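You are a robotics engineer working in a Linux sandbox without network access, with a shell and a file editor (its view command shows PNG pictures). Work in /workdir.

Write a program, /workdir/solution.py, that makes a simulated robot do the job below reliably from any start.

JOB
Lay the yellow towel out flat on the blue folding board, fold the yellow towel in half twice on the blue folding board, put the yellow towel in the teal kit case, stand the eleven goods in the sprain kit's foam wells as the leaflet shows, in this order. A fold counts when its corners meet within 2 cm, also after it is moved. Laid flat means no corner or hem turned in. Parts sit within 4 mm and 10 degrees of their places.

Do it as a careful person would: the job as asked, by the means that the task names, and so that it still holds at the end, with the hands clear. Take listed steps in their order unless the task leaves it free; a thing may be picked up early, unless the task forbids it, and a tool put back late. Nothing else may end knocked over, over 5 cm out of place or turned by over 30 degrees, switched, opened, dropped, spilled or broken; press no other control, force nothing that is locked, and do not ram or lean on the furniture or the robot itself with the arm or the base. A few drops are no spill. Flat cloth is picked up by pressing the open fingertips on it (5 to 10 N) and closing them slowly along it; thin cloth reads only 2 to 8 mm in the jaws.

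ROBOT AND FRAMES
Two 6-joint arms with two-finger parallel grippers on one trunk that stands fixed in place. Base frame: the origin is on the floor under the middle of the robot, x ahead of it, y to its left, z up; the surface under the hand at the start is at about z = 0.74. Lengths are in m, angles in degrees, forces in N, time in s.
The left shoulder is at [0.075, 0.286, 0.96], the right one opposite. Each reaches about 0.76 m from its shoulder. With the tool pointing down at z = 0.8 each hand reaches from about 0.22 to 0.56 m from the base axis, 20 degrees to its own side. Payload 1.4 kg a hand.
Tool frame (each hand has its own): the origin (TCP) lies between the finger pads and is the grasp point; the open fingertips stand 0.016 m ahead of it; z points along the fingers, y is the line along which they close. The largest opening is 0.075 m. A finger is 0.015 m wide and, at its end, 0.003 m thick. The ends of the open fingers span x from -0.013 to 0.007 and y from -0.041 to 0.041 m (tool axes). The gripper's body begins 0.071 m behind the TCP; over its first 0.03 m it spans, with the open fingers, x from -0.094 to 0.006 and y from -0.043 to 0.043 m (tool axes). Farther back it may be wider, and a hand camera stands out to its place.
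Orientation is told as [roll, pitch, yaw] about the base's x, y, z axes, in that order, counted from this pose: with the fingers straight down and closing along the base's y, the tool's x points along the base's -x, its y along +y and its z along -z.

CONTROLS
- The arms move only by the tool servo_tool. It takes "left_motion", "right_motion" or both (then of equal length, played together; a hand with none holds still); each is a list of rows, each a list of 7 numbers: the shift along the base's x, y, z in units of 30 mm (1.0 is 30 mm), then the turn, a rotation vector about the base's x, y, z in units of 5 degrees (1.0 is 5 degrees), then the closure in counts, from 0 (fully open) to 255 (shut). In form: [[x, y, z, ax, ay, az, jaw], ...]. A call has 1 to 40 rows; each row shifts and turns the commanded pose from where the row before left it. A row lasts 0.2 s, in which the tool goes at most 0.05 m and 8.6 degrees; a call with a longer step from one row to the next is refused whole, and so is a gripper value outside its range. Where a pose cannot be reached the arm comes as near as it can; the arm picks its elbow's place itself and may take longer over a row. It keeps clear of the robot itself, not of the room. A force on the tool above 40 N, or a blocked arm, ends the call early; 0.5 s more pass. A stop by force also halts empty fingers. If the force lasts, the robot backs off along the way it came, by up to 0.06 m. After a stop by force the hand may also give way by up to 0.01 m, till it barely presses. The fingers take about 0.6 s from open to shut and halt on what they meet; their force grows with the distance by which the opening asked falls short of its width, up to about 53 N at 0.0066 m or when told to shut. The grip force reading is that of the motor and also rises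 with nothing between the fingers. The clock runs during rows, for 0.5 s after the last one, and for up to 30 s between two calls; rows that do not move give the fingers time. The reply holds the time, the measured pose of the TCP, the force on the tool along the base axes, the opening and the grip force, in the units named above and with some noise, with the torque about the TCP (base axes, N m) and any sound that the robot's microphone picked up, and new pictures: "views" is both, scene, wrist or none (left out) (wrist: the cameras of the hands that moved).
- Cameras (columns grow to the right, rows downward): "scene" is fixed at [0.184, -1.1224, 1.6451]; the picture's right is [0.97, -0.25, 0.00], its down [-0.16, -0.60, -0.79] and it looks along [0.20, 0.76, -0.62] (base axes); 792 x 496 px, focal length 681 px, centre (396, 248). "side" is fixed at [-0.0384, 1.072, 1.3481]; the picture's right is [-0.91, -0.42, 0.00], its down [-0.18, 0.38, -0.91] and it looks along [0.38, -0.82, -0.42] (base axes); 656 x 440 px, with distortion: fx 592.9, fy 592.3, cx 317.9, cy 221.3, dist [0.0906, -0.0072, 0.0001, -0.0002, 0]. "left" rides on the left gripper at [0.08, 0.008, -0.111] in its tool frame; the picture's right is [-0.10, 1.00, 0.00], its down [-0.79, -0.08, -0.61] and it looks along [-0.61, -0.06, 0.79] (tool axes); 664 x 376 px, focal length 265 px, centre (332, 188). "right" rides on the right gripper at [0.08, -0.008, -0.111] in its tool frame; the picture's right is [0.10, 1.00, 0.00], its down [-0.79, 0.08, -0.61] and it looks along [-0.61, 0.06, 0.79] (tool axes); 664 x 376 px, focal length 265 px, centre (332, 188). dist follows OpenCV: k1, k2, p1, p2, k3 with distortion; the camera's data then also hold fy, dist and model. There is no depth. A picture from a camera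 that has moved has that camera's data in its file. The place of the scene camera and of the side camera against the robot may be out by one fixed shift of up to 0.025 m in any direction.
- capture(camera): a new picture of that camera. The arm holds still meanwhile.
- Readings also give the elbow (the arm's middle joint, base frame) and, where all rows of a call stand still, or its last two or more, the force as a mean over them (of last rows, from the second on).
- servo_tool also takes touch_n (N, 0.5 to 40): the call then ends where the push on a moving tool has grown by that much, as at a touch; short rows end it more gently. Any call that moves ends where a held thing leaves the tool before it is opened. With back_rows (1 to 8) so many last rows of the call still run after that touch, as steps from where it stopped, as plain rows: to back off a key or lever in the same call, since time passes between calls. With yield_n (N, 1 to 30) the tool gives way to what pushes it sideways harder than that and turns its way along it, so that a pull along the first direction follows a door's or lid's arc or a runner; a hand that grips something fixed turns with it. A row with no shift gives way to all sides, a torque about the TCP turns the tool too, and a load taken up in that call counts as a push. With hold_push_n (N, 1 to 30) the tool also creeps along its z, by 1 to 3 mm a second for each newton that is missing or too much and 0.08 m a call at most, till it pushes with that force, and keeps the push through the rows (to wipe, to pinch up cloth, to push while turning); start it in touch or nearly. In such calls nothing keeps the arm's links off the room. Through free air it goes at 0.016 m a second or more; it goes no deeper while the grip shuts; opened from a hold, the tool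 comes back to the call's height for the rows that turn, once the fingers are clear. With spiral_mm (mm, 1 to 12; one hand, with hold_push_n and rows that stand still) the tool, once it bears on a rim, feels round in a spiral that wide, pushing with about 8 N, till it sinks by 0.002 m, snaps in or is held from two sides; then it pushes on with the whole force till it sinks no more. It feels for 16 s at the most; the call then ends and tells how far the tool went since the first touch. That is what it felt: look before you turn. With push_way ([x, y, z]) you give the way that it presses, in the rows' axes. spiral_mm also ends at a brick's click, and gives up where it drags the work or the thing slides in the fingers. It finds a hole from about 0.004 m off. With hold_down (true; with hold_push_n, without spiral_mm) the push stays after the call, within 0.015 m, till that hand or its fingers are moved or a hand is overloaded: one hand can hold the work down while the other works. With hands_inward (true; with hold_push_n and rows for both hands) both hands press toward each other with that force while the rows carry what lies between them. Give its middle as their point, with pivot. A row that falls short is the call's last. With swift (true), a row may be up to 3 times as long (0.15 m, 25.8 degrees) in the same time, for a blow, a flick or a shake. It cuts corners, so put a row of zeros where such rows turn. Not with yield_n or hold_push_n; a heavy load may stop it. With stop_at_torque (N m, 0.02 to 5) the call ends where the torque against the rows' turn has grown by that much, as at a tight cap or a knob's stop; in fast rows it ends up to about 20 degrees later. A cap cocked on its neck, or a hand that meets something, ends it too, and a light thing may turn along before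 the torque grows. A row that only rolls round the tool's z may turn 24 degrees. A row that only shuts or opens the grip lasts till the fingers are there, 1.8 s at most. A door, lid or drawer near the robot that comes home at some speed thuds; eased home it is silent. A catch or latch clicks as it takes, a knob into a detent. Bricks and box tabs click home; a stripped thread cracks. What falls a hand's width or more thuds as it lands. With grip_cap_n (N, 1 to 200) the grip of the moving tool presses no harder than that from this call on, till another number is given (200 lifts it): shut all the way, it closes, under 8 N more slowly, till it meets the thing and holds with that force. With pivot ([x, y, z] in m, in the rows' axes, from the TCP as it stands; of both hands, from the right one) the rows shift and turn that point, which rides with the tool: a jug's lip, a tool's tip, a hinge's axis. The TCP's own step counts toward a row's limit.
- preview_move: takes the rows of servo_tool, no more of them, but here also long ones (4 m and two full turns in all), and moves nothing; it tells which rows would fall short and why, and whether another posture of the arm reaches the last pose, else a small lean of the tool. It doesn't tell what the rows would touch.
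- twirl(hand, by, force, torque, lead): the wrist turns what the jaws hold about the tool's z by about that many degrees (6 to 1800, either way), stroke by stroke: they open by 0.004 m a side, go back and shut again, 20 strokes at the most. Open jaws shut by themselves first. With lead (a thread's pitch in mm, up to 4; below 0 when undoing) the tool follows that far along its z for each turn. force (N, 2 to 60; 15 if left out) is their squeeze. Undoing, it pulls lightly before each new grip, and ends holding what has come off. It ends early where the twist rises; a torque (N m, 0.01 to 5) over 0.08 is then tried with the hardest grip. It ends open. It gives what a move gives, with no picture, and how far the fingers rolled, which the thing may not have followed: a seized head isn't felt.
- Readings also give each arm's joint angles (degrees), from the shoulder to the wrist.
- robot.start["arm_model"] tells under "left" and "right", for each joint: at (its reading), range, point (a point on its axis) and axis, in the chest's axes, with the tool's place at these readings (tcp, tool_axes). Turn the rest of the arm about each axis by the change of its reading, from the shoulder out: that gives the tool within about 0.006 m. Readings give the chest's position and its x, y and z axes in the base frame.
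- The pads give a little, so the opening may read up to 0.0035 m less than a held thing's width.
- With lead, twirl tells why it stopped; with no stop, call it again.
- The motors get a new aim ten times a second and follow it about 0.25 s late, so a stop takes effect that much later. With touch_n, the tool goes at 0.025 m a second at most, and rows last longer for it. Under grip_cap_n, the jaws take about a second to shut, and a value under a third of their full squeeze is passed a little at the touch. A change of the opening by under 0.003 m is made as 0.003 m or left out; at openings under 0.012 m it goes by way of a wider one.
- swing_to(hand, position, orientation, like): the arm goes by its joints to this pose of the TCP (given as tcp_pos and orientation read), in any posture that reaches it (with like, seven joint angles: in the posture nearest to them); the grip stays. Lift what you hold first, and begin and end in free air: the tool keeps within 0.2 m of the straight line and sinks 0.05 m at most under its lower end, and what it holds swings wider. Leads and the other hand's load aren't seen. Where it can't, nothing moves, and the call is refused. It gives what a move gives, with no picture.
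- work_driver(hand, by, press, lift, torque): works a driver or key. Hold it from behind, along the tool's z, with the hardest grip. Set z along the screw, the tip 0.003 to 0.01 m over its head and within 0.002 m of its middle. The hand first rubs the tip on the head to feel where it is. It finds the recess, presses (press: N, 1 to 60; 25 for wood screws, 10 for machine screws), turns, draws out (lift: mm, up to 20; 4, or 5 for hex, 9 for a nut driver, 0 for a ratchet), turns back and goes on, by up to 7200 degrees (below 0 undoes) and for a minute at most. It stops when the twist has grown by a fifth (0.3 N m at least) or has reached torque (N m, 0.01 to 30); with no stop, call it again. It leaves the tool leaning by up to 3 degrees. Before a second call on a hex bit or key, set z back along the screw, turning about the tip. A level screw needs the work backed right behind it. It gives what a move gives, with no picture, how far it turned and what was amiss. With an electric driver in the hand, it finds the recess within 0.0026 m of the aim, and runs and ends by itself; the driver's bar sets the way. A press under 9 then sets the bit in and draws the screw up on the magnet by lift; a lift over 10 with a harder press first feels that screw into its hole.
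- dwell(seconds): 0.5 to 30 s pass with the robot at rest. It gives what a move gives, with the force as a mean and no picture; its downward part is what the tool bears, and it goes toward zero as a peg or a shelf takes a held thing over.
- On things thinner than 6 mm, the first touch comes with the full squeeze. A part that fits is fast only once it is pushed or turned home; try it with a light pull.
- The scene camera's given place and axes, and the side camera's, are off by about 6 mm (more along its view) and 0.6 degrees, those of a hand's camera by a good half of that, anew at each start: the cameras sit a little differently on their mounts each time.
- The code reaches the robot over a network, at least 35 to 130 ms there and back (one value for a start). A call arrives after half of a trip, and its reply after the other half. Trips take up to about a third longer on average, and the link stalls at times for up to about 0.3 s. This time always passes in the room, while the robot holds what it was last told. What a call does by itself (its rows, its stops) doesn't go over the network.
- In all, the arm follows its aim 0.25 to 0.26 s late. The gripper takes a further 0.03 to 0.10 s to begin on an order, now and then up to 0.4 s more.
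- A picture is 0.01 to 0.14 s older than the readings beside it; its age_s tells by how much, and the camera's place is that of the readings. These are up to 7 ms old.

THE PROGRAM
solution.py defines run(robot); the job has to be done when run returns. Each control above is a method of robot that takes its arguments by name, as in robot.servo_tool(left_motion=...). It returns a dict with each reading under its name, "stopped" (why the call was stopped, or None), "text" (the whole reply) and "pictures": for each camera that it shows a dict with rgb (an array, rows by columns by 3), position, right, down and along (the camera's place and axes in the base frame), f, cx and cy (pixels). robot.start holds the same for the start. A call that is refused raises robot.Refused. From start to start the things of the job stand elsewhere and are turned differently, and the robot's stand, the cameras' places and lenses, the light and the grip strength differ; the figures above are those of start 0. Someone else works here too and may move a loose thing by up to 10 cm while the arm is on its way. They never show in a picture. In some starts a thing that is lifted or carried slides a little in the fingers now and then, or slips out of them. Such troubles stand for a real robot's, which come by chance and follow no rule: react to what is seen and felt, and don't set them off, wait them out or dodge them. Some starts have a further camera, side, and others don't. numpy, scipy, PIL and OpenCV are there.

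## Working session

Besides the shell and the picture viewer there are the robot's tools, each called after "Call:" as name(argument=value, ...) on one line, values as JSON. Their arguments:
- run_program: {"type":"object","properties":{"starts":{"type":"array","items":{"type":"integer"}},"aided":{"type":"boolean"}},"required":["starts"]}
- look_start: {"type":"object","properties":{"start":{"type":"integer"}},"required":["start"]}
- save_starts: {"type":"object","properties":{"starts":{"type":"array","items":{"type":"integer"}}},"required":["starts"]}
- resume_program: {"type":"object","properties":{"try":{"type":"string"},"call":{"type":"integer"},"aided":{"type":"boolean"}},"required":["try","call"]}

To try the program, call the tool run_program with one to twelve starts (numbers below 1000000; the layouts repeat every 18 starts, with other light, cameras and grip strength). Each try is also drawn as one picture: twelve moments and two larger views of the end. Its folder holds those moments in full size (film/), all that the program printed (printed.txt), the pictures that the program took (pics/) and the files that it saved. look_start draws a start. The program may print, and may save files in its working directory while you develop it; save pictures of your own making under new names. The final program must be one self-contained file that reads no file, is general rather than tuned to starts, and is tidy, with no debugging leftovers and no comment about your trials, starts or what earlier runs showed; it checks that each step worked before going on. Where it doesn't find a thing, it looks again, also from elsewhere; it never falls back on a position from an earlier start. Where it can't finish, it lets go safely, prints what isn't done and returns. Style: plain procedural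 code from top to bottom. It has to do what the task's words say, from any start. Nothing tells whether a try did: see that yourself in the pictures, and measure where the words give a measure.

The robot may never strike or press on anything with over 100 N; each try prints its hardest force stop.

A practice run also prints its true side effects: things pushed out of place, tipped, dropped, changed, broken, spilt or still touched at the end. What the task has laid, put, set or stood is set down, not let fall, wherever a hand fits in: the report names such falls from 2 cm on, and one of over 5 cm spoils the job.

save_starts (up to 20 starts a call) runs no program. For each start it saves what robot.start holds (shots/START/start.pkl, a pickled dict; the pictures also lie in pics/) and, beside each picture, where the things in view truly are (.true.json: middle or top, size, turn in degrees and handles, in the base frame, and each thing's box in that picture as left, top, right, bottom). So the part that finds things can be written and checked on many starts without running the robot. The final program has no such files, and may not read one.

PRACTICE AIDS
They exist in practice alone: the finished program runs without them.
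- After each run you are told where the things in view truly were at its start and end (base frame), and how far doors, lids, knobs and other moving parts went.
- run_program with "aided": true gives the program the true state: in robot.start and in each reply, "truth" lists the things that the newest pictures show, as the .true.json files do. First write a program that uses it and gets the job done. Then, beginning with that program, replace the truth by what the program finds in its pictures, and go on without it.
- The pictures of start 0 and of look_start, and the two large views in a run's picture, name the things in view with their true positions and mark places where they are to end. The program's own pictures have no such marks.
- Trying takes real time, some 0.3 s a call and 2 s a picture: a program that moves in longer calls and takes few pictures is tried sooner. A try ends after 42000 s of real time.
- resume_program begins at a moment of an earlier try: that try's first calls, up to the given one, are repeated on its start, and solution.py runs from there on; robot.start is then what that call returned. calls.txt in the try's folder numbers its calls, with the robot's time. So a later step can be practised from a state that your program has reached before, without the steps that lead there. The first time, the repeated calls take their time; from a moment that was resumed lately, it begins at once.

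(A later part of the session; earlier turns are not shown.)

```bash
cd /workdir && cat src/b_sight.py
```

```text
# ---------------------------------------------------------------------------------------------- pictures

def sample(image, uv):
    """Bilinear values of an image at pixel positions."""
    flat = (uv.reshape(-1, 2) - 0.5).clip(-9, 9999).astype(np.float32)
    count = len(flat)
    grid = np.resize(flat, (count // 512 + 1, 512, 2)) if count else np.zeros((1, 1, 2), np.float32)
    values = cv2.remap(image.astype(np.float32, copy=False), grid, None, cv2.INTER_LINEAR,
                       borderMode=cv2.BORDER_REPLICATE)
    return values.reshape(-1, *image.shape[2:])[:count].reshape(uv.shape[:-1] + image.shape[2:])


def project(view, points):
    local = (points - view.pose[0]) @ view.pose[1]
    return view.centre + view.f * local[..., :2] / np.maximum(local[..., 2:], 1e-3)


def rays(view, uv):
    return at_height((uv - view.centre) / view.f, 1.0) @ view.pose[1].T


def on_level(view, uv, z):
    """Where the rays through these pixels meet a height."""
    ray = rays(view, uv)
    return view.pose[0] + ray * ((z - view.pose[0][2]) / np.minimum(ray[..., 2], -1e-3))[..., None]


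def in_sight(view, uv):
    """Which pixel positions lie in the picture and are not hidden by the camera's own hand."""
    inside = (uv > 1).all(-1) & (uv < 2 * view.centre - 1).all(-1)
    return inside & (sample(view.hidden, uv) == 0)


def pixels_of(mask):
    return np.argwhere(mask)[:, ::-1] + 0.5


def grow(mask, pixels):
    disc = cv2.getStructuringElement(cv2.MORPH_ELLIPSE, (2 * abs(pixels) + 1,) * 2)
    return (cv2.dilate if pixels > 0 else cv2.erode)(mask.astype(np.uint8), disc) > 0


def table_colour(view):
    """The colour of the bare table top in a picture."""
    uv = np.mgrid[2:2 * view.centre[0]:4, 2:2 * view.centre[1]:4].reshape(2, -1).T
    xy = on_level(view, uv, TABLE_Z)[:, :2]
    rgb = sample(view.rgb, uv[outside_box(xy - [0.5, 0], [0.3, 0.6]) < 0]) + 2
    rgb = rgb[(np.abs(np.log(rgb / rgb[:, 1:2]) - [0, 0, -0.1]) < [0.16, 1, 0.2]).all(1)]
    if len(rgb) < 50:
        return None
    return np.median(rgb[rgb[:, 1] >= np.percentile(rgb[:, 1], 75)], 0)


def hand_outline(hand):
    """The part of a wrist picture that the hand can hide at its present opening."""
    camera = SimpleNamespace(pose=camera_mount(hand, S.x), f=S.lens[hand][0], centre=S.lens[hand][1])
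    mask = np.zeros((2 * camera.centre[::-1]).astype(int), np.uint8)
    parts = [(FINGER + [0, opening(hand) / 2, 0]) * [1, side, 1] for side in (1, -1)] + [PALM]
    for part in parts:
        for piece in (part[:8], part[4:]):
            cv2.fillConvexPoly(mask, cv2.convexHull(project(camera, piece).astype(np.int32)), 1)
    return grow(mask, 7).astype(np.float32)


def make_view(camera, picture):
    """A picture with its camera's pose and its colours taken against the table's."""
    view = SimpleNamespace(camera=camera, f=picture["f"], centre=np.array([picture["cx"], picture["cy"]]))
    view.rgb = picture["rgb"].astype(np.float32)
    if camera in HANDS:
        place, axes = given_pose(picture)
        axes = axes @ S.mount[camera][1].T
        view.q, view.play = inverse(camera, (place - axes @ S.mount[camera][0], axes)), S.play[camera].copy()
        view.hidden = hand_outline(camera)
    else:
        view.hidden = np.zeros(view.rgb.shape[:2], np.float32)
    view.slack = np.zeros(SLACK.size)
    view.pose = camera_pose(view, S.x, view.slack)
    table = table_colour(view)
    if camera not in S.white:
        S.white[camera] = table if table is not None else np.array([190.0, 190.0, 170.0])
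    white = S.white[camera]
    exposure = np.clip(table[1] / white[1], 0.7, 1.4) if table is not None else 1.0
    view.shade = (cv2.GaussianBlur(view.rgb, (0, 0), 0.7) + 2) / (white * exposure).astype(np.float32)
    red, green, blue = np.moveaxis(view.shade, 2, 0)
    view.warm, view.cool, view.light = np.log(red / green), np.log(blue / green), green
    warm, cool = view.warm, view.cool
    view.blue = (cool > 0.27) & (warm > -0.33) & (warm < 0) & (green > 0.15) & (green < 0.7)
    view.teal = (warm < -0.3) & (cool > 0.04) & (cool < 0.3) & (green > 0.2)
    view.yellow = (cool < -0.25) & (warm > -0.06) & (warm < 0.2) & (green > 0.1)
    view.bare = (np.abs(warm - 0.02) < 0.13) & (cool > -0.25) & (cool < 0.09) & (green > 0.33)
    view.pale = (np.abs(warm) < 0.12) & (np.abs(cool) < 0.16) & (green > 0.55)
    view.foamy = np.minimum(1.3 * red - 0.3 * green, 0.5)
    return view


def level_grid(middle, half, step):
    """Points of a level grid; rows run along x and columns along y."""
    x, y = (np.arange(-h, h + step / 2, step) for h in np.broadcast_to(half, 2))
    return np.stack(np.meshgrid(x, y, indexing="ij"), -1) + np.asarray(middle)[:2]


# ------------------------------------------------------------------------------------------- calibration
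# One Kalman filter holds the places of the board and the case, each arm's joint errors and camera mount,
# and the scene camera's error. Every picture of the board's or the case's edges refines it.

BOARD, CASE = slice(0, 3), slice(3, 6)
PART = {"left": slice(6, 28), "right": slice(28, 50), "scene": slice(50, 56)}
OFFSET, BACKLASH, DROOP, SHIFT = slice(0, 6), slice(6, 12), 12, slice(13, 16)
MOUNT_TURN, MOUNT_SHIFT = slice(16, 19), slice(19, 22)
ARM_MEAN = np.r_[np.zeros(6), np.array([-0.05, -0.05, 0, -0.2, -0.15, -0.25, 0.6]) * DEG, np.zeros(9)]
ARM_SPREAD = np.r_[np.array([0.7, 0.7, 0.7, 3.5, 2.5, 4, 0.1, 0.1, 0.15, 0.2, 0.2, 0.2, 0.5]) * DEG,
                   [0.005] * 3, [0.45 * DEG] * 3, [0.004] * 3]
SCENE_SPREAD = np.r_[[0.7 * DEG] * 3, [0.016] * 3]
SLACK = np.r_[np.array([0.1, 0.12, 0.15, 0.25, 0.25, 0.25]) * DEG, [0.0007] * 3]
FINGERTIP = np.array([0.006, 0.0018, 0.016])
FINGER = np.array([[0.007, 0, 0.016], [0.007, 0.003, 0.016], [-0.013, 0, 0.016], [-0.013, 0.003, 0.016],
                   [0.007, 0, -0.03], [0.003, 0.016, -0.03], [-0.05, 0, -0.03], [-0.05, 0.006, -0.03],
                   [0.006, 0, -0.071], [0.006, 0.036, -0.071], [-0.07, 0, -0.071], [-0.07, 0.036, -0.071]])
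PALM = np.array([[x, y, z] for z in (-0.071, -0.085, -0.1) for x in (0.006, -0.094) for y in (-0.045, 0.045)])


def joint_errors(part, q, play):
    droop = part[DROOP] * np.cos(q[..., 1:4].sum(-1, keepdims=True)) * np.eye(6)[3]
    return part[OFFSET] + part[BACKLASH] * play + droop


def real_pose(hand, part, q, play, slack):
    tcp, axes = forward(hand, q + joint_errors(part, q, play) + slack)
    return tcp + part[SHIFT], axes


def camera_mount(hand, x):
    part = x[PART[hand]]
    return S.mount[hand][0] + part[MOUNT_SHIFT], turn_of(part[MOUNT_TURN]) @ S.mount[hand][1]


def camera_pose(view, x, slack):
    part = x[PART[view.camera]]
    if view.camera not in HANDS:
        place, axes = S.mount[view.camera]
        return place + part[3:], turn_of(part[:3]) @ axes
    tcp, axes = real_pose(view.camera, part, view.q, view.play, slack[:6])
    place, turn = camera_mount(view.camera, x)
    return tcp + axes @ place + slack[6:], axes @ turn


def given_pose(picture):
    axes = Rotation.from_matrix(np.c_[picture["right"], picture["down"], picture["along"]]).as_matrix()
    return np.array(picture["position"]), axes


def rectangle_edges(middle, half, count, extent):
    """Points and outward normals along a rectangle's sides."""
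    along = np.linspace(-extent, extent, count)[:, None]
    normals = np.array([[1, 0], [-1, 0], [0, 1], [0, -1]])
    points = [middle + (normal + along * normal[::-1]) * half for normal in normals]
    return np.vstack(points), np.repeat(normals, count, 0)


def well_edges(kind, middle):
    if kind == "box":
        return rectangle_edges(middle, BOX_HALF + WELL_PLAY, 5, 0.7)
    count = 14 if kind == "vial" else 24
    normals = direction(np.arange(count) * 2 * np.pi / count)
    return middle + normals * (GOODS[kind][0] + WELL_PLAY), normals


def picture_normals(view, points, normals):
    """Pixel positions of points on level edges, and the edges' outward normals in the picture."""
    uv = project(view, points)
    along = unit(project(view, points + 0.001 * np.cross(UP, normals)) - uv)
    across = np.stack([along[:, 1], -along[:, 0]], 1)
    return uv, across * np.sign(((project(view, points + 0.001 * normals) - uv) * across).sum(1))[:, None]


def edge_facing(view, points, normals):
    """Above zero where a level edge's normal points away from the camera."""
    sight = points - view.pose[0]
    return (sight[:, :2] * normals[:, :2]).sum(1) / np.abs(sight[:, 2])


def find_rise(profiles, steps):
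    """Place and size of the steepest rise in each profile."""
    slope = profiles[:, 2:] - profiles[:, :-2]
    best, rows = slope[:, 1:-1].argmax(1) + 1, np.arange(len(slope))
    before, peak, after = slope[rows, best - 1], slope[rows, best], slope[rows, best + 1]
    shift = np.clip((before - after) / (2 * (before - 2 * peak + after) - 1e-9), -1, 1)
    return steps[best + 1] + shift * (steps[1] - steps[0]), peak


def outline_matches(view, frame, x, reach):
    """Pixels where the board's or the case's colour meets the table, each with the nearest model point."""
    half, top, colour = (BOARD_HALF, BOARD_Z, view.blue) if frame is BOARD else (CASE_HALF, RIM_Z, view.teal)
    table = grow(grow(view.bare, -2), 2)
    patches = ndimage.label(~table & (view.hidden == 0))[0]
    within = project(view, at_height(from_frame(x[frame], level_grid((0, 0), 0.8 * half, 0.02)), top))
    within = within[in_sight(view, within) & (sample(colour, within) > 0.5)].astype(int)
    counts = np.bincount(patches[within[:, 1], within[:, 0]], minlength=patches.max() + 1)
    colour = colour & (counts > 0.15 * len(within))[patches]
    border = grow(grow(colour, -1) if frame is BOARD else colour, 3) & ~table & grow(table, 1)
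    uv = pixels_of(border & (view.hidden == 0))
    local = to_frame(x[frame], on_level(view, uv, top))
    keep = np.flatnonzero(np.abs(outside_box(local, half)) < reach)
    keep = keep[::len(keep) // 120 + 1]
    uv, local = uv[keep], local[keep]
    side = np.eye(2)[(np.abs(local) - half).argmax(1)]
    normals = side * np.sign(local)
    local = local * (1 - side) + normals * half
    normals = at_height(normals, 0.0) @ rot_z(x[frame][2]).T
    points = at_height(from_frame(x[frame], local), top)
    points[edge_facing(view, points, normals) < 0, 2] = TABLE_Z + 0.001
    return at_height(local, points[:, 2]), uv, picture_normals(view, points, normals)[1], len(uv)


def rim_matches(view, frame, x, reach):
    """The sharp edges near the board's outline, or near the far side of the case's rim."""
    half, top = (BOARD_HALF, BOARD_Z) if frame is BOARD else (CASE_HALF, RIM_Z)
    local, normals = rectangle_edges(0, half, *((30, 0.96) if frame is BOARD else (16, 0.85)))
    normals = at_height(normals, 0.0) @ rot_z(x[frame][2]).T
    points = at_height(from_frame(x[frame], local), top)
    near = edge_facing(view, points, normals) < 0.03
    points[near, 2] = TABLE_Z + 0.001
    uv, across = picture_normals(view, points, normals)
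    steps = np.arange(-reach - 1.5, reach + 1.6, 0.5)
    lines = uv[:, None] + steps[:, None] * across[:, None]
    usable = in_sight(view, lines).all(1) & ~behind_goods(view, points) & ~(near & (frame is CASE))
    usable &= (sample(view.yellow, lines).max(1) == 0) & (sample(view.pale, lines[:, -1]) > 0.5)
    usable &= sample(view.pale, lines[:, 0]) < 0.5
    offset, size = find_rise(sample(view.shade[..., 0], lines), steps)
    good = usable & (size > 0.05) & (np.abs(offset) < reach)
    return at_height(local, points[:, 2])[good], (uv + across * offset[:, None])[good], across[good], usable.sum()


def well_matches(view, frame, x, reach, slide=0):
    """The edges of the empty wells, after sliding their pattern by up to `slide` pixels to its best fit."""
    parts = [well_edges(*WELLS[i]) for i in range(len(WELLS)) if i not in S.filled or len(S.filled) == len(WELLS)]
    local, normals = (np.vstack(p) for p in zip(*parts))
    points = at_height(from_frame(x[frame], local), FOAM_Z)
    uv, across = picture_normals(view, points, at_height(normals, 0.0) @ rot_z(x[frame][2]).T)
    clear = ~behind_goods(view, points)
    if slide:
        spots = uv[clear] + level_grid((0, 0), slide, 1.5).reshape(-1, 1, 2)
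        rise = sample(view.foamy, spots + 2.5 * across[clear]) - sample(view.foamy, spots - 2.5 * across[clear])
        votes = (np.clip(rise, -0.1, 0.1) * in_sight(view, spots)).sum(1)
        uv = uv + level_grid((0, 0), slide, 1.5).reshape(-1, 2)[votes.argmax()]
    steps = np.arange(-reach - 1.5, reach + 1.6, 0.5)
    lines = uv[:, None] + steps[:, None] * across[:, None]
    profiles = sample(view.foamy, lines)
    usable = clear & in_sight(view, lines).all(1) & (sample(view.yellow, lines).max(1) == 0)
    offset, size = find_rise(profiles, steps)
    good = usable & (size > 0.02) & (np.abs(offset) < reach)
    return at_height(local, FOAM_Z)[good], (uv + across * offset[:, None])[good], across[good], usable.sum()


def behind_goods(view, points):
    """Which points the goods that already stand in the case may hide."""
    hidden = np.zeros(len(points), bool)
    for i in S.filled:
        kind, middle = WELLS[i]
        radius = norm(BOX_HALF) if kind == "box" else GOODS[kind][0]
        for z in np.linspace(FOAM_Z, FLOOR_Z + GOODS[kind][1], 6):
            crossing = points + (view.pose[0] - points) * ((z - points[:, 2:]) / (view.pose[0][2] - points[:, 2:]))
            hidden |= norm(to_frame(S.x[CASE], crossing) - middle) < radius + 0.004
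    return hidden


def edge_rows(view, frame, x, matches):
    """Pixel misfits of matched edge points, with their slopes by the thing's place and the camera's motion."""
    local, uv, across, _ = matches
    points = at_height(from_frame(x[frame], local), local[:, 2])
    seen = project(view, points)
    depth = (points - view.pose[0]) @ view.pose[1][:, 2]
    slope = np.c_[across * view.f, -(across * (seen - view.centre)).sum(1)] @ view.pose[1].T / depth[:, None]
    by_place = np.c_[slope[:, :2], np.cross(points - at_height(x[frame], 0.0), slope)[:, 2]]
    by_camera = -np.c_[np.cross(points - view.pose[0], slope), slope]
    return ((seen - uv) * across).sum(1), by_place, by_camera


def camera_slopes(view, z):
    """How the camera turns and shifts with each entry of the state and the slack."""
    size = len(S.x)
    slopes = np.zeros((6, len(z)))
    for i in [*range(size)[PART[view.camera]], *range(size, len(z))]:
        nudged = z + 1e-5 * (np.arange(len(z)) == i)
        place, axes = camera_pose(view, nudged[:size], nudged[size:])
        turn = axes @ view.pose[1].T
        slopes[:, i] = np.r_[turn[2, 1], turn[0, 2], turn[1, 0], place - view.pose[0]] / 1e-5
    return slopes


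def fit_view(view, stages, case_spread, looseness):
    """Fit the state to a picture; gives the new state, its information and the share of edges that agree."""
    size = len(S.x)
    spread = S.cov.copy()
    spread[CASE, CASE] += np.diag(np.square([case_spread, case_spread, 5 * case_spread]))
    prior = np.diag(np.r_[np.zeros(size), (SLACK * looseness) ** -2.0])
    prior[:size, :size] = np.linalg.inv(spread)
    start = np.r_[S.x, np.zeros(SLACK.size)]
    z = start.copy()
    view.pose = camera_pose(view, z[:size], z[size:])
    for noise, searches in stages:
        matches = [(frame, search(view, frame, z, *limits)) for search, frame, *limits in searches]
        slopes = camera_slopes(view, z)
        for _ in range(3):
            information, pull, agree = prior.copy(), prior @ (start - z), []
            for frame, found in matches:
                misfit, by_place, by_camera = edge_rows(view, frame, z, found)
                rows = by_camera @ slopes
                rows[:, frame] = by_place
                weight = 1 / (1 + (misfit / noise) ** 2) / (2.5 * noise) ** 2
                information += rows.T * weight @ rows
                pull -= rows.T @ (weight * misfit)
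                agree.append(((np.abs(misfit) < 0.8).sum(), found[3]))
            z = z + np.linalg.solve(information, pull)
            view.pose = camera_pose(view, z[:size], z[size:])
    return z, information, np.array(agree), (z - start) @ prior @ (z - start)


def outline_stage(reach, noise):
    return noise, [(outline_matches, frame, reach) for frame in (BOARD, CASE)]


def edge_stage(reach, noise, slide=0):
    return noise, [(rim_matches, BOARD, reach), (rim_matches, CASE, reach), (well_matches, CASE, reach, slide)]


FINE_FIT = [edge_stage(4, 1.5, 9), edge_stage(3, 1), edge_stage(2.5, 0.5), edge_stage(2, 0.4)]
NEAR_FIT = [outline_stage(0.03, 6), outline_stage(0.015, 2), edge_stage(4, 2, 15)] + FINE_FIT
WIDE_FIT = [outline_stage(0.09, 25), outline_stage(0.06, 12), outline_stage(0.04, 6)] + NEAR_FIT


def locate(view):
    """Refine the view's pose and the calibration by the edges in it; tells whether they agreed."""
    size = len(S.x)
    view.located = False
    tries = [(FINE_FIT, 0.0002, 1)] * (view.camera in S.known)
    tries += [(WIDE_FIT, 0.0002, 1), (NEAR_FIT, 0.003, 1), (WIDE_FIT, 0.03, 1), (WIDE_FIT, 0.0002, 12)]
    for stages, case_spread, looseness in tries:
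        z, information, agree, surprise = fit_view(view, stages, case_spread, looseness)
        view.agree, view.how = agree, (len(stages), case_spread, looseness, round(surprise))
        if agree[:, 0].sum() >= 25 and (agree[:, 0] >= 0.65 * agree[:, 1] - 8).all() and surprise < 45:
            S.x, S.cov = z[:size], np.linalg.inv(information)[:size, :size]
            view.slack, view.located = z[size:], True
            S.known.add(view.camera)
            break
    view.pose = camera_pose(view, S.x, view.slack)
    return view.located


def rough_place(views, half, top, colour, yaws):
    """Slide the outline of the board or the case over the colours seen on the table."""
    step = 0.01
    grid = level_grid((0.5, 0), (0.6, 0.9), step)
    own, bare, dark = np.zeros((3,) + grid.shape[:2], np.float32)
    for view in views:
        uv = project(view, at_height(grid, top))
        own += sample(getattr(view, colour), uv) * in_sight(view, uv)
        bare += sample(view.pale, uv) * in_sight(view, uv)
        dark += sample((view.light < 0.5) & ~view.blue & ~view.teal & ~view.yellow, uv) * in_sight(view, uv)
        bare += sample(view.blue & (colour != "blue"), uv) * in_sight(view, uv)
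    best = (-np.inf,)
    for yaw in yaws:
        local = to_frame(np.array([0, 0, yaw]), level_grid((0, 0), 0.32, step))
        distance = outside_box(local, half)
        inside, around = distance < 0, (distance >= 0) & (distance < 0.04)
        foam = inside & (local[..., 0] > BAY_MIDDLE[0] + BAY_HALF[0]) & (colour == "teal")
        score = cv2.filter2D(own, -1, (inside - 0.7 * foam - around).astype(np.float32))
        score += cv2.filter2D(bare, -1, (0.3 * around - inside).astype(np.float32))
        score += cv2.filter2D(dark, -1, 0.4 * foam.astype(np.float32))
        cell = np.unravel_index(score.argmax(), score.shape)
        best = max(best, (score[cell], *grid[cell], yaw))
    if best[0] < 100:
        raise Stuck("the board or the case is not to be seen")
    return np.array(best[1:])


def begin_calibration(pictures):
    S.mount, S.lens, S.white, S.known, S.filled = {}, {}, {}, set(), set()
    S.slack = {hand: np.zeros(6) for hand in HANDS}
    for camera in PART:
        picture = pictures[camera]
        place, axes = given_pose(picture)
        tcp, tool = read_pose(S.reply, camera) if camera in HANDS else (np.zeros(3), np.eye(3))
        S.mount[camera] = tool.T @ (place - tcp), tool.T @ axes
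        S.lens[camera] = picture["f"], np.array([picture["cx"], picture["cy"]])
    S.x = np.r_[np.zeros(6), ARM_MEAN, ARM_MEAN, np.zeros(6)]
    root = np.diag(np.r_[[0.05, 0.05, 0.15] * 2, ARM_SPREAD, ARM_SPREAD, SCENE_SPREAD])
    for hand in HANDS:
        root[PART[hand], PART[hand]][SHIFT, OFFSET] = -jacobian(hand, HOME) * ARM_SPREAD[OFFSET]
    S.cov = root @ root.T
    views = [make_view(camera, pictures[camera]) for camera in ("scene", "left", "right")]
    S.x[BOARD] = rough_place(views, BOARD_HALF, BOARD_Z, "blue", np.arange(-40, 41, 5) * DEG)
    S.x[CASE] = rough_place(views, CASE_HALF, FOAM_Z, "teal", np.arange(-180, 180, 5) * DEG)
    for view in views:
        locate(view)
    return views
```

```bash
cd /workdir && cat src/c_move.py
```

```text
# ------------------------------------------------------------------------------------------------ motion
# The joints stick, so each one is aimed ahead of its goal by its friction. A small filter for each joint
# keeps track of that friction and of where the motors are aimed.

def jaw_count(width):
    return float(np.clip(255 * (1 - width / OPEN), 0, 255))


def rows_for(hand, path, widths):
    """Rows that lead the motors along a path of joint angles, and how far each joint last turns one way."""
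    q, friction, rows, run = S.q[hand], S.friction[hand], [], np.zeros(6)
    play = np.clip((inverse(hand, S.aim[hand]) - q) / friction, -1, 1)
    beyond = inverse(hand, S.aim[hand]) - q - play * friction
    for goal, width in zip(path, widths):
        play = np.clip(play + (goal - q) / (0.06 * DEG), -1, 1)
        run = np.where(run * (goal - q) >= 0, run, 0) + goal - q
        beyond = beyond * (goal == q)
        q, last, S.aim[hand] = goal, S.aim[hand], forward(hand, goal + friction * play + beyond)
        turn = vector_of(S.aim[hand][1] @ last[1].T)
        rows.append([*(S.aim[hand][0] - last[0]) / 0.03, *turn / (5 * DEG), jaw_count(width)])
    return np.array(rows), run


def learn_friction(hand, run, travel):
    aim, ways = inverse(hand, S.aim[hand]), np.sign(run)
    for j in np.flatnonzero(np.abs(run) > 0.3 * DEG):
        change = min(travel[j] / (15 * DEG), 1) + 0.05
        doubt = S.doubt[hand][j] + np.diag([1, 0.2]) * change * (0.2 * JOINT_FRICTION[j]) ** 2
        slope = np.array([1, ways[j]])
        gain = doubt @ slope / (slope @ doubt @ slope + (0.04 * DEG + 0.07 * JOINT_FRICTION[j]) ** 2)
        surprise = aim[j] - S.q[hand][j] - ways[j] * S.friction[hand][j]
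        change = np.clip(gain[1] * surprise, -0.15 * JOINT_FRICTION[j], 0.15 * JOINT_FRICTION[j])
        S.friction[hand][j] = np.clip(S.friction[hand][j] + change, 0.5 * JOINT_FRICTION[j], 1.5 * JOINT_FRICTION[j])
        S.doubt[hand][j] = doubt - np.outer(gain, slope @ doubt)
        aim[j] -= gain[0] * surprise
    S.aim[hand] = forward(hand, aim)


def forget_aim(hand, lead=1):
    """After a touch or a stop the motors' aim is known only roughly."""
    S.aim[hand] = forward(hand, S.q[hand] + lead * S.friction[hand] * S.play[hand])
    S.doubt[hand][:, 0, 0] += (3 * DEG) ** 2


def split_rows(rows):
    """The same motion, with every row that is too long for one step cut into parts."""
    sizes = np.max([np.maximum(norm(r[:, :3]) / 1.6, norm(r[:, 3:6]) / 1.65) for r in rows.values()], 0)
    parts = np.maximum(np.ceil(sizes), 1).astype(int)
    return {hand: np.repeat(r / np.c_[np.tile(parts[:, None], 6), np.ones(len(r))], parts, 0)
            for hand, r in rows.items()}


def send(rows, **options):
    """Play rows for one hand or both; tells whether they ran to their end."""
    rows = split_rows(rows)
    for first in range(0, len(next(iter(rows.values()))), 40):
        motions = {hand + "_motion": r[first:first + 40].tolist() for hand, r in rows.items()}
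        take_readings(S.robot.servo_tool(**motions, **options))
        if S.reply["stopped"] or "out of reach" in S.reply["text"]:
            return False
    return True


def follow(paths, widths=None, free=True, **options):
    """Move one hand or both along paths of joint angles, with the openings that go with them."""
    rows, runs, before = {}, {}, S.q
    for hand, path in paths.items():
        width = np.broadcast_to((widths or {}).get(hand, S.jaw[hand]), len(path))
        rows[hand], runs[hand] = rows_for(hand, path, width)
        S.jaw[hand] = width[-1]
    done = send(rows, **options)
    for hand, run in runs.items():
        S.play[hand] = np.where(np.abs(run) > 0.3 * DEG, np.sign(run), S.play[hand])
        if not done or "hold_push_n" in options:
            forget_aim(hand, lead=done)
        elif free:
            learn_friction(hand, run, np.abs(S.q[hand] - before[hand]))
    return done


def shares_of(length, stride, ease):
    """How far along a way each row ends; the last rows get shorter when easing out."""
    last = [step for step in (0.002, 0.006, 0.015) if ease and step < stride]
    while sum(last) >= length and last:
        last.pop()
    count = int(np.ceil((length - sum(last)) / stride + 1e-9))
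    return np.cumsum([(length - sum(last)) / count + 1e-9] * count + last[::-1]) / (length + 1e-9 * count)


def way_between(hand, a, b):
    """The length of a move, in which turns of the tool and of the joints count as well."""
    turns = np.abs(joints_for(hand, b) - joints_for(hand, a)) * [0.3, 0.4, 0.35, 0.3, 0.3, 0.3]
    return max(norm(b[0] - a[0]), 0.3 * norm(vector_of(b[1] @ a[1].T)), turns.max())


def glide(plans, stride=0.03, widths=None, **options):
    """Move one hand or both in straight lines through their poses, `stride` at most in each row."""
    now = {hand: tool_pose(hand) for hand in plans}
    paths = {hand: [] for hand in plans}
    legs = list(zip(*plans.values()))
    for poses, leg_stride in zip(legs, np.broadcast_to(stride, len(legs))):
        length = max(way_between(hand, now[hand], pose) for hand, pose in zip(plans, poses))
        for hand, pose in zip(plans, poses):
            shares = shares_of(length, leg_stride, poses is legs[-1])
            paths[hand] += [joints_for(hand, blend(now[hand], pose, share)) for share in shares]
            now[hand] = pose
    return follow(paths, widths, **options)


def swing(poses, widths=None):
    """Move one hand or both through free air, each joint evenly."""
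    length = max(way_between(hand, tool_pose(hand), pose) for hand, pose in poses.items())
    shares = shares_of(length, 0.04, True)[:, None]
    return follow({hand: S.q[hand] + (joints_for(hand, pose) - S.q[hand]) * shares
                   for hand, pose in poses.items()}, widths)


def work_jaws(widths, **options):
    """Change the openings row by row while the hands stay where they are."""
    return follow({hand: [S.q[hand]] * len(widths[hand]) for hand in widths}, widths, **options)


def shifted(pose, shift):
    return pose[0] + shift, pose[1]


def look(camera):
    picture = S.robot.capture(camera=camera)["pictures"][camera]
    if camera in HANDS:
        tcp, axes = read_pose(S.reply, camera)
        place, turn = S.mount[camera]
        S.mount[camera] = place + np.clip(axes.T @ (picture["position"] - tcp) - place, -7e-4, 7e-4) / 5, turn
    view = make_view(camera, picture)
    locate(view)
    if camera in HANDS:
        S.slack[camera] = view.slack[:6]
    return view


# ---------------------------------------------------------------------------------------- choosing poses

def strain_of(hand, q):
    """A cost for postures near the joints' ends or with a stretched elbow."""
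    room = room_of(hand, q)
    return np.where(room > 1.5 * DEG, np.maximum(1 - room / (14 * DEG), 0) ** 2, np.inf)


def pose_for_tip(hand, tip, heading, tilt, freedom=60 * DEG):
    """The easiest pose with the fingertips at a point and about the wanted heading and tilt, and its cost."""
    turns, tilts = combinations(np.linspace(-freedom, freedom, 25), np.arange(-20, 91, 2.5) * DEG)
    axes = attitude(heading + turns, tilts)
    places = tip - axes @ FINGERTIPS
    q = joints_for(hand, (places, axes))
    cost = turns ** 2 + (tilts - tilt) ** 2 + 2 * strain_of(hand, q)
    cost[((places + axes @ S.mount[hand][0])[:, 2] < RIM_Z + 0.02) | (body_gap(hand, q) < 0.008)] = np.inf
    best = cost.argmin()
    return (places[best], axes[best]), cost[best]


def tip_of(hand):
    tcp, axes = tool_pose(hand)
    return tcp + axes @ FINGERTIPS


def viewpoint(hand, points, lowest, allowed=None):
    """A pose from which a hand's camera sees as many of the points as it can, closely and steeply."""
    middle = (points.min(0) + points.max(0)) / 2
    turns, tilts, distances, columns = combinations(
        np.arange(-75, 76, 15) * DEG, np.arange(-15, 66, 8) * DEG, np.geomspace(0.17, 0.7, 12), [-0.7, 0, 0.7])
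    axes = attitude(bearing(hand, middle) + turns, tilts)
    place, turn = camera_mount(hand, S.x)
    cameras = middle - turned(axes @ turn, unit(stack(columns, -0.42, 1))) * distances[:, None]
    places = cameras - axes @ place
    q = joints_for(hand, (places, axes))
    local = (points - cameras[:, None]) @ axes @ turn
    uv = S.lens[hand][1] + S.lens[hand][0] * local[..., :2] / np.maximum(local[..., 2:], 1e-3)
    seen = in_sight(SimpleNamespace(centre=S.lens[hand][1], hidden=hand_outline(hand)), uv) & (uv[..., 1] > 8)
    steep = (cameras - middle)[:, 2] / distances
    cost = 8 * (1 - seen.mean(1)) + np.log(distances / np.maximum(steep, 0.05)) + strain_of(hand, q)
    cost += 0.15 * np.abs(q - S.q[hand]).max(1) + 0.15 * np.abs(columns)
    cost[np.minimum(places[:, 2], cameras[:, 2] - 0.02) < lowest] = np.inf
    cost[(body_gap(hand, q) < 0.03) | (arm_gap(hand, q) < 0.03)] = np.inf
    if allowed is not None:
        cost[~allowed(places)] = np.inf
    if not np.isfinite(cost.min()):
        raise Stuck("there is no place to look from")
    return places[cost.argmin()], axes[cost.argmin()]


def arm_balls(hand, q):
    """Centres and radii of balls that roughly cover an arm with its hand and camera."""
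    elbow, joint, centre, tcp, axes = arm_points(hand, q + S.x[PART[hand]][OFFSET])
    links = [elbow + (joint - elbow) * share for share in (0, 0.25, 0.5, 0.75, 1)] + [centre]
    parts = [(-0.044, 0, -0.115), (-0.044, 0, -0.06), (-0.01, 0, -0.015), S.mount[hand][0]]
    centres = np.stack(links + [tcp + axes @ part for part in parts], -2)
    return centres, np.array([0.05, 0.04, 0.04, 0.04, 0.05, 0.05, 0.045, 0.07, 0.045, 0.02])


def arm_gap(hand, q, other_q=None):
    """The free distance between an arm in these postures and the other arm."""
    own, radii = arm_balls(hand, q)
    other = arm_balls(OTHER[hand], S.q[OTHER[hand]] if other_q is None else other_q)[0]
    return (norm(own[..., None, :] - other[..., None, :, :]) - radii - radii[:, None]).min((-1, -2))


def body_gap(hand, q):
    """The free distance between a hand in these postures and the robot's beam, post and shoulder."""
    centres, radii = arm_balls(hand, q)
    centres, radii = centres[..., 5:, :], radii[5:]
    shoulder = centres - S.base[hand]
    shoulder[..., 2] = np.maximum(shoulder[..., 2] - 0.05, 0)
    gaps = [outside_box(centres - BEAM_MIDDLE, BEAM_HALF), norm(centres[..., :2]) - 0.05, norm(shoulder) - 0.05]
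    return (np.min(gaps, 0) - radii).min(-1)
```

```bash
cd /workdir && cat src/e_towel.py && cat solution.py && cat devlib.py lib.py harness.py
```

```text
# ------------------------------------------------------------------------------------- seeing the towel

TOWEL, MAP_STEP = 0.25, 0.0015
INSET, PINCH = 0.022, 0.045


def towel_shape(views):
    """The towel's outline on the board as evenly spaced points, and which of them were clearly seen."""
    grid = level_grid(S.x[BOARD], BOARD_HALF + 0.12, MAP_STEP)
    towel, ground = np.zeros((2,) + grid.shape[:2], bool)
    for view in views:
        uv = project(view, at_height(grid, BOARD_Z + 0.002))
        yellow = sample(view.yellow, uv) > 0.4
        towel |= in_sight(view, uv) & yellow
        ground |= in_sight(view, uv) & ~yellow & (sample(view.blue | view.teal | view.pale, uv) > 0.5)
    patches, count = ndimage.label(grow(grow(towel & ~ground, -2), 2))
    sizes = np.bincount(patches.ravel(), minlength=2)[1:]
    if sizes.max() * MAP_STEP ** 2 < 0.05 * TOWEL ** 2:
        return None
    mask = ndimage.binary_fill_holes(towel & ~ground & grow(patches == sizes.argmax() + 1, 4))
    cells = max(cv2.findContours(mask.astype(np.uint8), cv2.RETR_EXTERNAL, cv2.CHAIN_APPROX_NONE)[0], key=len)[:, 0]
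    line = ndimage.gaussian_filter1d(grid[cells[:, 1], cells[:, 0]], 1, axis=0, mode="wrap")
    run = np.r_[0, np.cumsum(norm(np.diff(line, axis=0)))]
    even = np.arange(0, run[-1], 0.002)
    clear = grow(ground, 5)[cells[:, 1], cells[:, 0]]
    return SimpleNamespace(outline=np.c_[np.interp(even, run, line[:, 0]), np.interp(even, run, line[:, 1])],
                           clear=np.interp(even, run, clear) > 0.5, area=mask.sum() * MAP_STEP ** 2,
                           mask=mask, grid=grid, views=views)


def corner_at(shape, index):
    """The outline's point at an index, the directions of the two hems from it, and the heading between them."""
    point = shape.outline[index]
    ways = [unit((np.take(shape.outline, index + side * np.arange(6, 18), 0, mode="wrap") - point).mean(0))
            for side in (1, -1)]
    return SimpleNamespace(point=point, hems=ways, inward=heading_of(ways[0] + ways[1]),
                           angle=np.arccos(np.clip(ways[0] @ ways[1], -1, 1)))


def survey_towel(hand, points, more=2):
    """Look at a part of the board, and again from elsewhere while the towel's outline is not all clear."""
    views = []
    for _ in range(more + 1):
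        travel(hand, viewpoint(hand, at_height(points, BOARD_Z), BOARD_Z + 0.12))
        views.append(look(hand))
        shape = towel_shape(views)
        if shape is not None and shape.clear.mean() > 0.98:
            break
        if shape is not None:
            points = shape.outline[~shape.clear][::4]
    return shape


def patch(middle, half):
    return level_grid(middle, half, np.min(half) / 3).reshape(-1, 2)


# ----------------------------------------------------------------------------------- handling the towel

def rest_pose(hand):
    return S.base[hand] + [0.24, 0.03 * SIDE[hand], 0.04], attitude(0, 10 * DEG)


def travel(hand, pose, width=None):
    """Go to a pose through free air, first rising if the hand is low."""
    if tool_pose(hand)[0][2] < BOARD_Z + 0.08:
        glide({hand: [shifted(tool_pose(hand), (BOARD_Z + 0.1 - tool_pose(hand)[0][2]) * UP)]})
    swing({hand: pose}, None if width is None else {hand: width})


def heading_now(hand):
    return heading_of(tool_pose(hand)[1][:, 1]) - np.pi / 2


def pinch_pose(hand, xy, inward, z=BOARD_Z + 0.005):
    """The easiest pose that pinches across the given direction, and its cost."""
    options = [pose_for_tip(hand, at_height(xy, z), inward + turn, 10 * DEG) for turn in (0, np.pi)]
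    return min(options, key=lambda option: option[1])


def holds_cloth(hand):
    return 0.0012 < opening(hand) < 0.03


def pinch(hand, xy, inward, width=PINCH, push=7):
    """Press the open fingertips on the cloth and close them; tells whether they hold it."""
    pose, cost = pinch_pose(hand, xy, inward)
    if not np.isfinite(cost):
        return False
    travel(hand, shifted(pose, 0.07 * UP), width)
    glide({hand: [shifted(pose, 0.012 * UP)]}, 0.02)
    glide({hand: [pose]}, 0.005, free=False)
    work_jaws({hand: np.r_[[width] * 4, np.linspace(width, 0, 8), 0]}, hold_push_n=push, push_way=[0, 0, -1])
    glide({hand: [shifted(tool_pose(hand), 0.035 * UP)]}, 0.015)
    return holds_cloth(hand)


def lead(ways, stride=0.03, **options):
    """Lead the fingertips of one hand or both through stops of (point, heading, tilt)."""
    plans = {}
    for hand, stops in ways.items():
        plans[hand], costs = zip(*[pose_for_tip(hand, *stop) for stop in stops])
        if not np.isfinite(costs).all():
            raise Stuck("the towel's way is out of reach")
    glide(plans, stride, **options)
    return all(holds_cloth(hand) for hand in ways)


def let_go(hands, width=0.04):
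    work_jaws({hand: np.linspace(0.004, width, 4) for hand in hands}, free=False)
    glide({hand: [shifted(tool_pose(hand), 0.06 * UP - 0.02 * tool_pose(hand)[1][:, 2])] for hand in hands}, 0.02)


def lay_out(ends, headings, away, length, drag, low=0.02):
    """Let the cloth hang from the hands, then draw it over the board till they are at their ends.

    The cloth comes to lie from the hands toward the heading `away`.
    """
    ways, high = {}, BOARD_Z + length + 0.02
    for hand, end in ends.items():
        def stop(back, z):
            return at_height(end + back * direction(away), z), headings[hand], 20 * DEG
        tip = tip_of(hand)
        ways[hand] = [(at_height(tip, BOARD_Z + 0.6 * length), heading_now(hand), 20 * DEG),
                      stop(length + drag - 0.03, high), stop(length + drag, high),
                      stop(drag / 2 + 0.03, BOARD_Z + low + 0.02), stop(0, BOARD_Z + low)]
    return lead(ways, [0.035, 0.035, 0.02, 0.03, 0.025])


def set_down(hands):
    glide({hand: [shifted(tool_pose(hand), (BOARD_Z + 0.004 - tip_of(hand)[2]) * UP)] for hand in hands},
          0.008, free=False)
    let_go(hands)


def towel_place():
    """The near right corner of the place on the board that both arms reach best."""
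    near, right = S.x[BOARD][:2] - BOARD_HALF
    return np.array([np.clip(0.275, near + 0.012, near + 2 * BOARD_HALF[0] - TOWEL - 0.018), right + 0.02])


def inside_corner(corner, inset=None):
    return corner.point + (inset or INSET) * direction(corner.inward)


def farthest_corner(shape, scores):
    return corner_at(shape, np.where(shape.clear, scores, -np.inf).argmax())
import sys,os;sys.path.insert(0,'/workdir')
exec(open('/workdir/lib.py').read());exec(open('/workdir/devlib.py').read())
def hang(tag,hands):
    S.robot.capture(camera='scene');T=true_towel()
    if T: P('  ',tag,[(h,(norm(np.array(T['own_corners'])-tip_of(h))*1000).round(),opening(h)) for h in hands])
def job(robot,s):
    global INSET,PINCH
    variant=s%2;INSET,PINCH=[(.022,.045),(.03,.035),(.018,.03)][s%3];P('variant',variant,INSET,PINCH,S.x[BOARD])
    B=S.x[BOARD][:2];N=towel_place();right=B[1]-BOARD_HALF[1]
    swing({'right':rest_pose('right')})
    sh=survey_towel('left',patch(B,.15))
    mid=sh.outline.mean(0);c=farthest_corner(sh,norm(sh.outline-mid));p=inside_corner(c);note('heap',sh,[p])
    assert pinch('left',p,c.inward,PINCH);hang('P',['left'])
    x=max(.36,B[0]-.08)
    assert lay_out({'left':np.array([x,right+.42])},{'left':-40*DEG},-np.pi/2,.355,.06)
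    sh=survey_towel('right',patch((x,right+.12),.12),0);c=farthest_corner(sh,norm(sh.outline-tip_of('left')[:2]));p=inside_corner(c);note('tail',sh,[p])
    assert pinch('right',p,c.inward,PINCH);hang('C',HANDS)
    if variant:
        let_go(['left']);travel('left',rest_pose('left'))
        assert lay_out({'right':np.array([x-.03,right-.12])},{'right':60*DEG},np.pi/2,.34,.04,.05)
        sh=survey_towel('left',patch((x,right+.22),.12),0);c=farthest_corner(sh,norm(sh.outline-tip_of('right')[:2]))
        p=c.point+.055*c.hems[0]+.012*c.hems[1];note('tail2',sh,[p])
        assert pinch('left',p,c.inward,PINCH);hang('A',HANDS)
    span=norm(tip_of('left')-tip_of('right'));P('span',span)
    e=N+[.01,0]
    assert lay_out({'right':e,'left':e+[0,span]},{'right':70*DEG,'left':-60*DEG},0,.21,.07);hang('tri',HANDS)
    let_go(['left'])
    sh=survey_towel('left',patch(e+[.12,.16],.13),0);c=farthest_corner(sh,sh.outline[:,0]);p=inside_corner(c);note('apex',sh,[p])
    assert pinch('left',p,c.inward,PINCH);hang('B',HANDS)
    span=norm(tip_of('left')-tip_of('right'));P('span',span)
    a=INSET/2**.5;e=N+a;span=np.clip(span,TOWEL-2*a-.008,TOWEL-2*a+.01)
    assert lay_out({'right':e,'left':e+[0,span]},{'right':45*DEG,'left':-45*DEG},0,.24,.05);hang('sheet',HANDS)
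    set_down(HANDS);swing({'right':rest_pose('right')})
    sh=survey_towel('left',patch(N+.125,.15));note('flat',sh)
def run(robot):
    robot=Rec(robot);set_up(robot);begin_calibration(robot.start['pictures'])
    try: job(robot,start_no())
    except Exception: P(traceback.format_exc()[-600:]);P(S.reply['stopped'],S.reply['text'][:300])
import sys,os,pickle,traceback
from harness import *
np.set_printoptions(precision=3,suppress=True,linewidth=220)
F=open('dev.txt','w') if '/runs/' in os.getcwd() else sys.stdout
def P(*a): print(*a,file=F,flush=True)
def start_no(): return int(os.getcwd().split('start')[-1].split('_')[0])
def true_towel():
    T=[t for t in (S.robot.truth or []) if 'towel' in t['name']]
    return T[0] if T else None
def map_image(shape,marks=(),T=None,title=''):
    g=level_grid(S.x[BOARD],.23,.0015)[::-1,::-1];im=np.zeros(g.shape[:2]+(3,),np.float32)
    for v in shape.views[::-1]:
        uv=project(v,at_height(g,BOARD_Z+.002));m=in_sight(v,uv);im[m]=sample(v.rgb,uv)[m]
    im=np.ascontiguousarray(im.astype(np.uint8));px=lambda p:tuple(np.round((g[0,0]-np.asarray(p)[:2])[::-1]/.0015).astype(int).tolist())
    for p,c in zip(shape.outline[::2],shape.clear[::2]): cv2.circle(im,px(p),0,(0,255,0) if c else (255,0,255))
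    for p in marks: cv2.drawMarker(im,px(p),(255,255,255),0,9)
    if T:
        for k,p in enumerate(T['own_corners']): cv2.circle(im,px(p),4,(255,0,0));cv2.putText(im,'%d:%d'%(k,p[2]*1000-746),tuple(np.array(px(p))+5),0,.35,(255,255,255))
    cv2.putText(im,title,(3,12),0,.42,(255,80,80));return im
NOTE=[0]
def note(tag,shape=None,marks=()):
    T=true_towel();NOTE[0]+=1
    P(tag,'call',S.robot.n,'t',S.reply['clock'],'real %d'%(time.time()-S.robot.t0),'open',[opening(h) for h in HANDS],'area %.2f'%(shape.area/TOWEL**2) if shape else '',T and (T['lies_open'],T['own_corners']))
    if shape is not None: cv2.imwrite('m%02d.png'%NOTE[0],map_image(shape,marks,T,'%d %s %s'%(start_no(),tag,T and T['lies_open']))[...,::-1])
import glob
SRC=''.join(open(f).read() for f in sorted(glob.glob('/workdir/src/[a-y]_*.py')))
open('/workdir/tmp/all.py','w').write(SRC)
exec(compile(SRC,'/workdir/tmp/all.py','exec'))
import os,sys
if '/runs/' not in os.getcwd() and os.path.exists('/workdir/tmp/a.png'): os.remove('/workdir/tmp/a.png')
import pickle,time,json
class Rec:
    """dev only: logs calls"""
    def __init__(s,robot):
        s.r=robot;s.start=robot.start;s.Refused=robot.Refused;s.n=0;s.f=open('log.pkl','wb');pickle.dump(('start',{},robot.start),s.f);s.t0=time.time();s.truth=robot.start.get('truth')
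    def __getattr__(s,name):
        def call(**kw):
            r=getattr(s.r,name)(**kw);s.n+=1
            q=dict(r);q['real']=time.time()-s.t0
            if r.get('truth'): s.truth=r['truth']
            pickle.dump((name,kw,q),s.f);s.f.flush()
            if r.get('stopped'): print('   call',s.n,'stopped:',r['stopped'])
            return r
        return call
def readlog(path):
    out=[]
    with open(path,'rb') as f:
        while True:
            try: out.append(pickle.load(f))
            except EOFError: return out
```

```bash
cd /workdir && cat dev.py maps.py calls.py fake.py tmp/dry.py && ls runs runs/005_start4 && cat runs/005_start4/dev.txt && cat runs/005_start4/printed.txt | head -40
```

```text
import pickle,json,glob,numpy as np,cv2
from PIL import Image
from tile import tile
np.set_printoptions(precision=4,suppress=True,linewidth=170)
def start(s): return pickle.load(open(f'/workdir/shots/{s}/start.pkl','rb'))
def truth(s):
    T={}
    for f in glob.glob(f'/workdir/shots/{s}/pics/*.true.json'):
        for t in json.load(open(f))['things']:
            T[(t['name'],tuple(t.get('centre',t.get('top'))))]=t
    return list(T.values())
def show(a,out='/workdir/tmp/a.png'): Image.fromarray(np.clip(a,0,255).astype(np.uint8)).save(out)
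COL=[(220,0,0),(0,150,0),(0,0,230),(200,130,0),(160,0,160),(0,160,160),(0,0,0),(120,120,120)]*3
def plot(series,w=380,h=260,title='',line=False,equal=False):
    P=np.vstack([np.c_[x,y] for x,y in series]);lo,hi=P.min(0),P.max(0);m=(hi-lo)*.06+1e-9;lo=lo-m;hi=hi+m
    if equal:
        sc=max((hi-lo)/[w,h]);c=(hi+lo)/2;lo=c-sc*np.array([w,h])/2;hi=c+sc*np.array([w,h])/2
    im=np.full((h,w,3),255,np.uint8);f=lambda x,y:(int((x-lo[0])/(hi[0]-lo[0])*w),int(h-(y-lo[1])/(hi[1]-lo[1])*h))
    for a in(0,1):
        st=10**np.floor(np.log10((hi[a]-lo[a])/2.5));st*=1 if (hi[a]-lo[a])/st<7 else 2 if (hi[a]-lo[a])/st<14 else 5
        for t in np.arange(np.ceil(lo[a]/st)*st,hi[a],st):
            p,q=(f(t,lo[1]),f(t,hi[1])) if a==0 else (f(lo[0],t),f(hi[0],t))
            cv2.line(im,p,q,(225,225,225) if abs(t)>1e-9 else (170,170,170),1);cv2.putText(im,'%.4g'%round(t,8),(p[0]+1,p[1]-2),0,.33,(0,0,0))
    for k,(x,y) in enumerate(series):
        pts=[f(a,b) for a,b in zip(x,y)]
        for p in pts: cv2.circle(im,p,2,COL[k],-1)
        if line: cv2.polylines(im,[np.array(pts)],False,COL[k])
    cv2.putText(im,title,(40,12),0,.45,(0,0,0));cv2.rectangle(im,(0,0),(w-1,h-1),(0,0,0));return im
import sys,glob,cv2,numpy as np,os
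run=sys.argv[1];sc=float(sys.argv[2]);cols=int(sys.argv[3]);ims=[]
if os.path.exists('tmp/a.png'): os.remove('tmp/a.png')
for s in sys.argv[4:]:
    s,_,sel=s.partition(':')
    for f in sorted(glob.glob(f'runs/{run}_start{s}/m*.png'))[slice(*[int(x) if x else None for x in sel.split(':')]) if sel else slice(None)]:
        ims.append(cv2.resize(cv2.resize(cv2.imread(f),(308,308)),None,fx=sc,fy=sc,interpolation=cv2.INTER_AREA))
ims+=[ims[0]*0]*(-len(ims)%cols)
cv2.imwrite('tmp/a.png',np.vstack([np.hstack(ims[i:i+cols]) for i in range(0,len(ims),cols)]))
import sys;sys.path.insert(0,'/workdir')
from harness import *
import numpy as np
np.set_printoptions(precision=3,suppress=True,linewidth=200)
L=readlog(f'runs/{sys.argv[1]}/log.pkl')
for i,(n,kw,r) in enumerate(L):
    if int(sys.argv[2])<=i<=int(sys.argv[3]):
        if 'clock' not in r: print(i,n,kw);continue
        hs=[h for h in('left','right') if h+'_motion' in kw or kw.get('hand')==h]
        print(i,'t%.1f'%r['clock'],*[f"{h[0]}{len(kw.get(h+'_motion',[]))} {np.array(r[h+'_tcp_pos'])} w{r[h+'_gripper_width']*1000:.1f} F{r[h+'_force']}" for h in hs],[k for k in kw if 'motion' not in k] or '',(r['stopped'] or '')[:60])
"""dev: kinematic stand-in for the robot to catch code errors; pictures are the start's"""
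import sys;sys.path.insert(0,'/workdir')
import pickle,numpy as np
from scipy.spatial.transform import Rotation as Ro
class Fake:
    Refused=RuntimeError
    def __init__(s,n): s.start=pickle.load(open(f'/workdir/shots/{n}/start.pkl','rb'));s.r=dict(s.start);s.r['stopped']=None
    def servo_tool(s,**kw):
        r=dict(s.r);r['pictures']={};r['text']=''
        for h in('left','right'):
            for row in kw.get(h+'_motion',[]):
                r[h+'_tcp_pos']=list(np.array(r[h+'_tcp_pos'])+np.array(row[:3])*.03)
                r[h+'_orientation']=list((Ro.from_rotvec(np.array(row[3:6])*5,degrees=True)*Ro.from_euler('xyz',r[h+'_orientation'],degrees=True)).as_euler('xyz',degrees=True))
                r[h+'_gripper_width']=max(.003,.075*(1-row[6]/255))
        r['clock']+=.5+.2*len(kw.get('left_motion') or kw['right_motion']);s.r=r;return r
    def capture(s,camera): return {'pictures':{camera:s.start['pictures'][camera]}}
import sys,os;sys.path.insert(0,'/workdir')
for s in map(int,sys.argv[1:]):
    os.makedirs(f'/workdir/tmp/runs/x_start{s}',exist_ok=True);os.chdir(f'/workdir/tmp/runs/x_start{s}')
    M={'__name__':'m'};exec(compile(open('/workdir/solution.py').read(),'solution.py','exec'),M);import fake
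    M['survey_towel']=lambda h,p,more=2:(M['travel'](h,M['viewpoint'](h,M['at_height'](p,.746),.866)),M['towel_shape']([M['look']('scene')]))[1]
    pp=M['pinch']
    def pinch(h,xy,*a,**k):
        if h=='right': xy=M['towel_place']()+[.08,.03]
        return pp(h,xy,*a,**k)
    M['pinch']=pinch
    M['run'](fake.Fake(s));print(s,open('dev.txt').read()[-420:])
runs:
002_start0
003_start0
003_start10
003_start3
003_start8
004_start0
004_start10
004_start3
004_start8
005_start0
005_start1
005_start10
005_start11
005_start2
005_start3
005_start4
005_start5
005_start6
005_start7
005_start8
005_start9

runs/005_start4:
calls.txt
dev.txt
film
film.png
log.pkl
m01.png
m02.png
m03.png
m04.png
pics
printed.txt
solution.py
variant 0 0.03 0.035 [ 0.405  0.246 -0.   ]
heap call 3 t 6.2 real 27 open [0.075, 0.075] area 0.57 (0.46, [[0.387, 0.357, 0.749], [0.334, 0.247, 0.749], [0.462, 0.127, 0.749], [0.454, 0.323, 0.749]])
   P [('left', array([211., 152.,  31., 165.]), 0.0046)]
tail call 12 t 34.9 real 408 open [0.0044, 0.075] area 0.53 (0.38, [[0.338, 0.126, 0.749], [0.385, 0.249, 0.755], [0.39, 0.435, 0.769], [0.393, 0.222, 0.749]])
   C [('left', array([338., 212.,  37., 239.]), 0.0044), ('right', array([ 34., 106., 283.,  90.]), 0.0046)]
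span 0.30449888241169554
   tri [('left', array([336., 210.,  36., 236.]), 0.0044), ('right', array([ 32., 150., 278., 140.]), 0.0046)]
apex call 24 t 65.1 real 747 open [0.0404, 0.0046] area 0.44 (0.36, [[0.274, 0.026, 0.776], [0.376, 0.172, 0.754], [0.301, 0.422, 0.761], [0.387, 0.148, 0.749]])
   B [('left', array([167.,  15., 243.,  48.]), 0.0023), ('right', array([ 33., 142., 359., 128.]), 0.0046)]
span 0.13555492021221768
   sheet [('left', array([220.,  16., 262., 347.]), 0.0023), ('right', array([ 31., 190., 356., 249.]), 0.0046)]
flat call 41 t 113.7 real 1073 open [0.0404, 0.0406] area 1.32 (0.99, [[0.265, 0.054, 0.753], [0.285, 0.343, 0.749], [0.553, 0.33, 0.752], [0.54, 0.031, 0.748]])
```

View /workdir/start0/pics/000_scene.png

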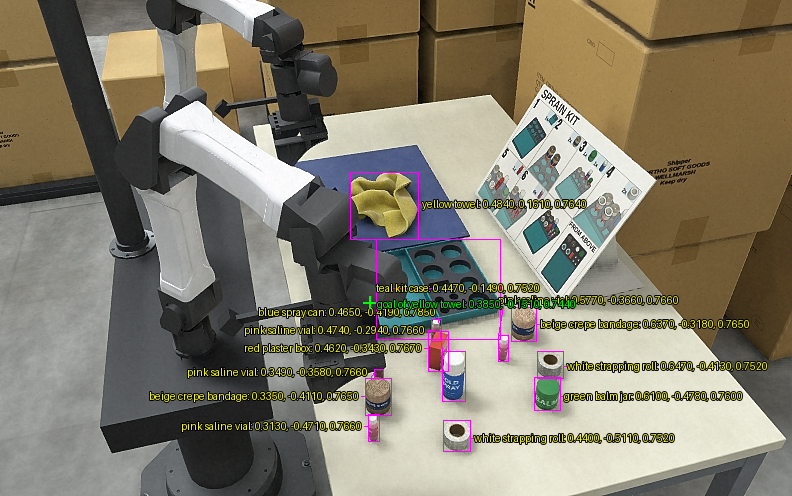

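```bash
cd /workdir && python3 maps.py 005 0.8 4 4 5 6
```

```text
(no output)
```

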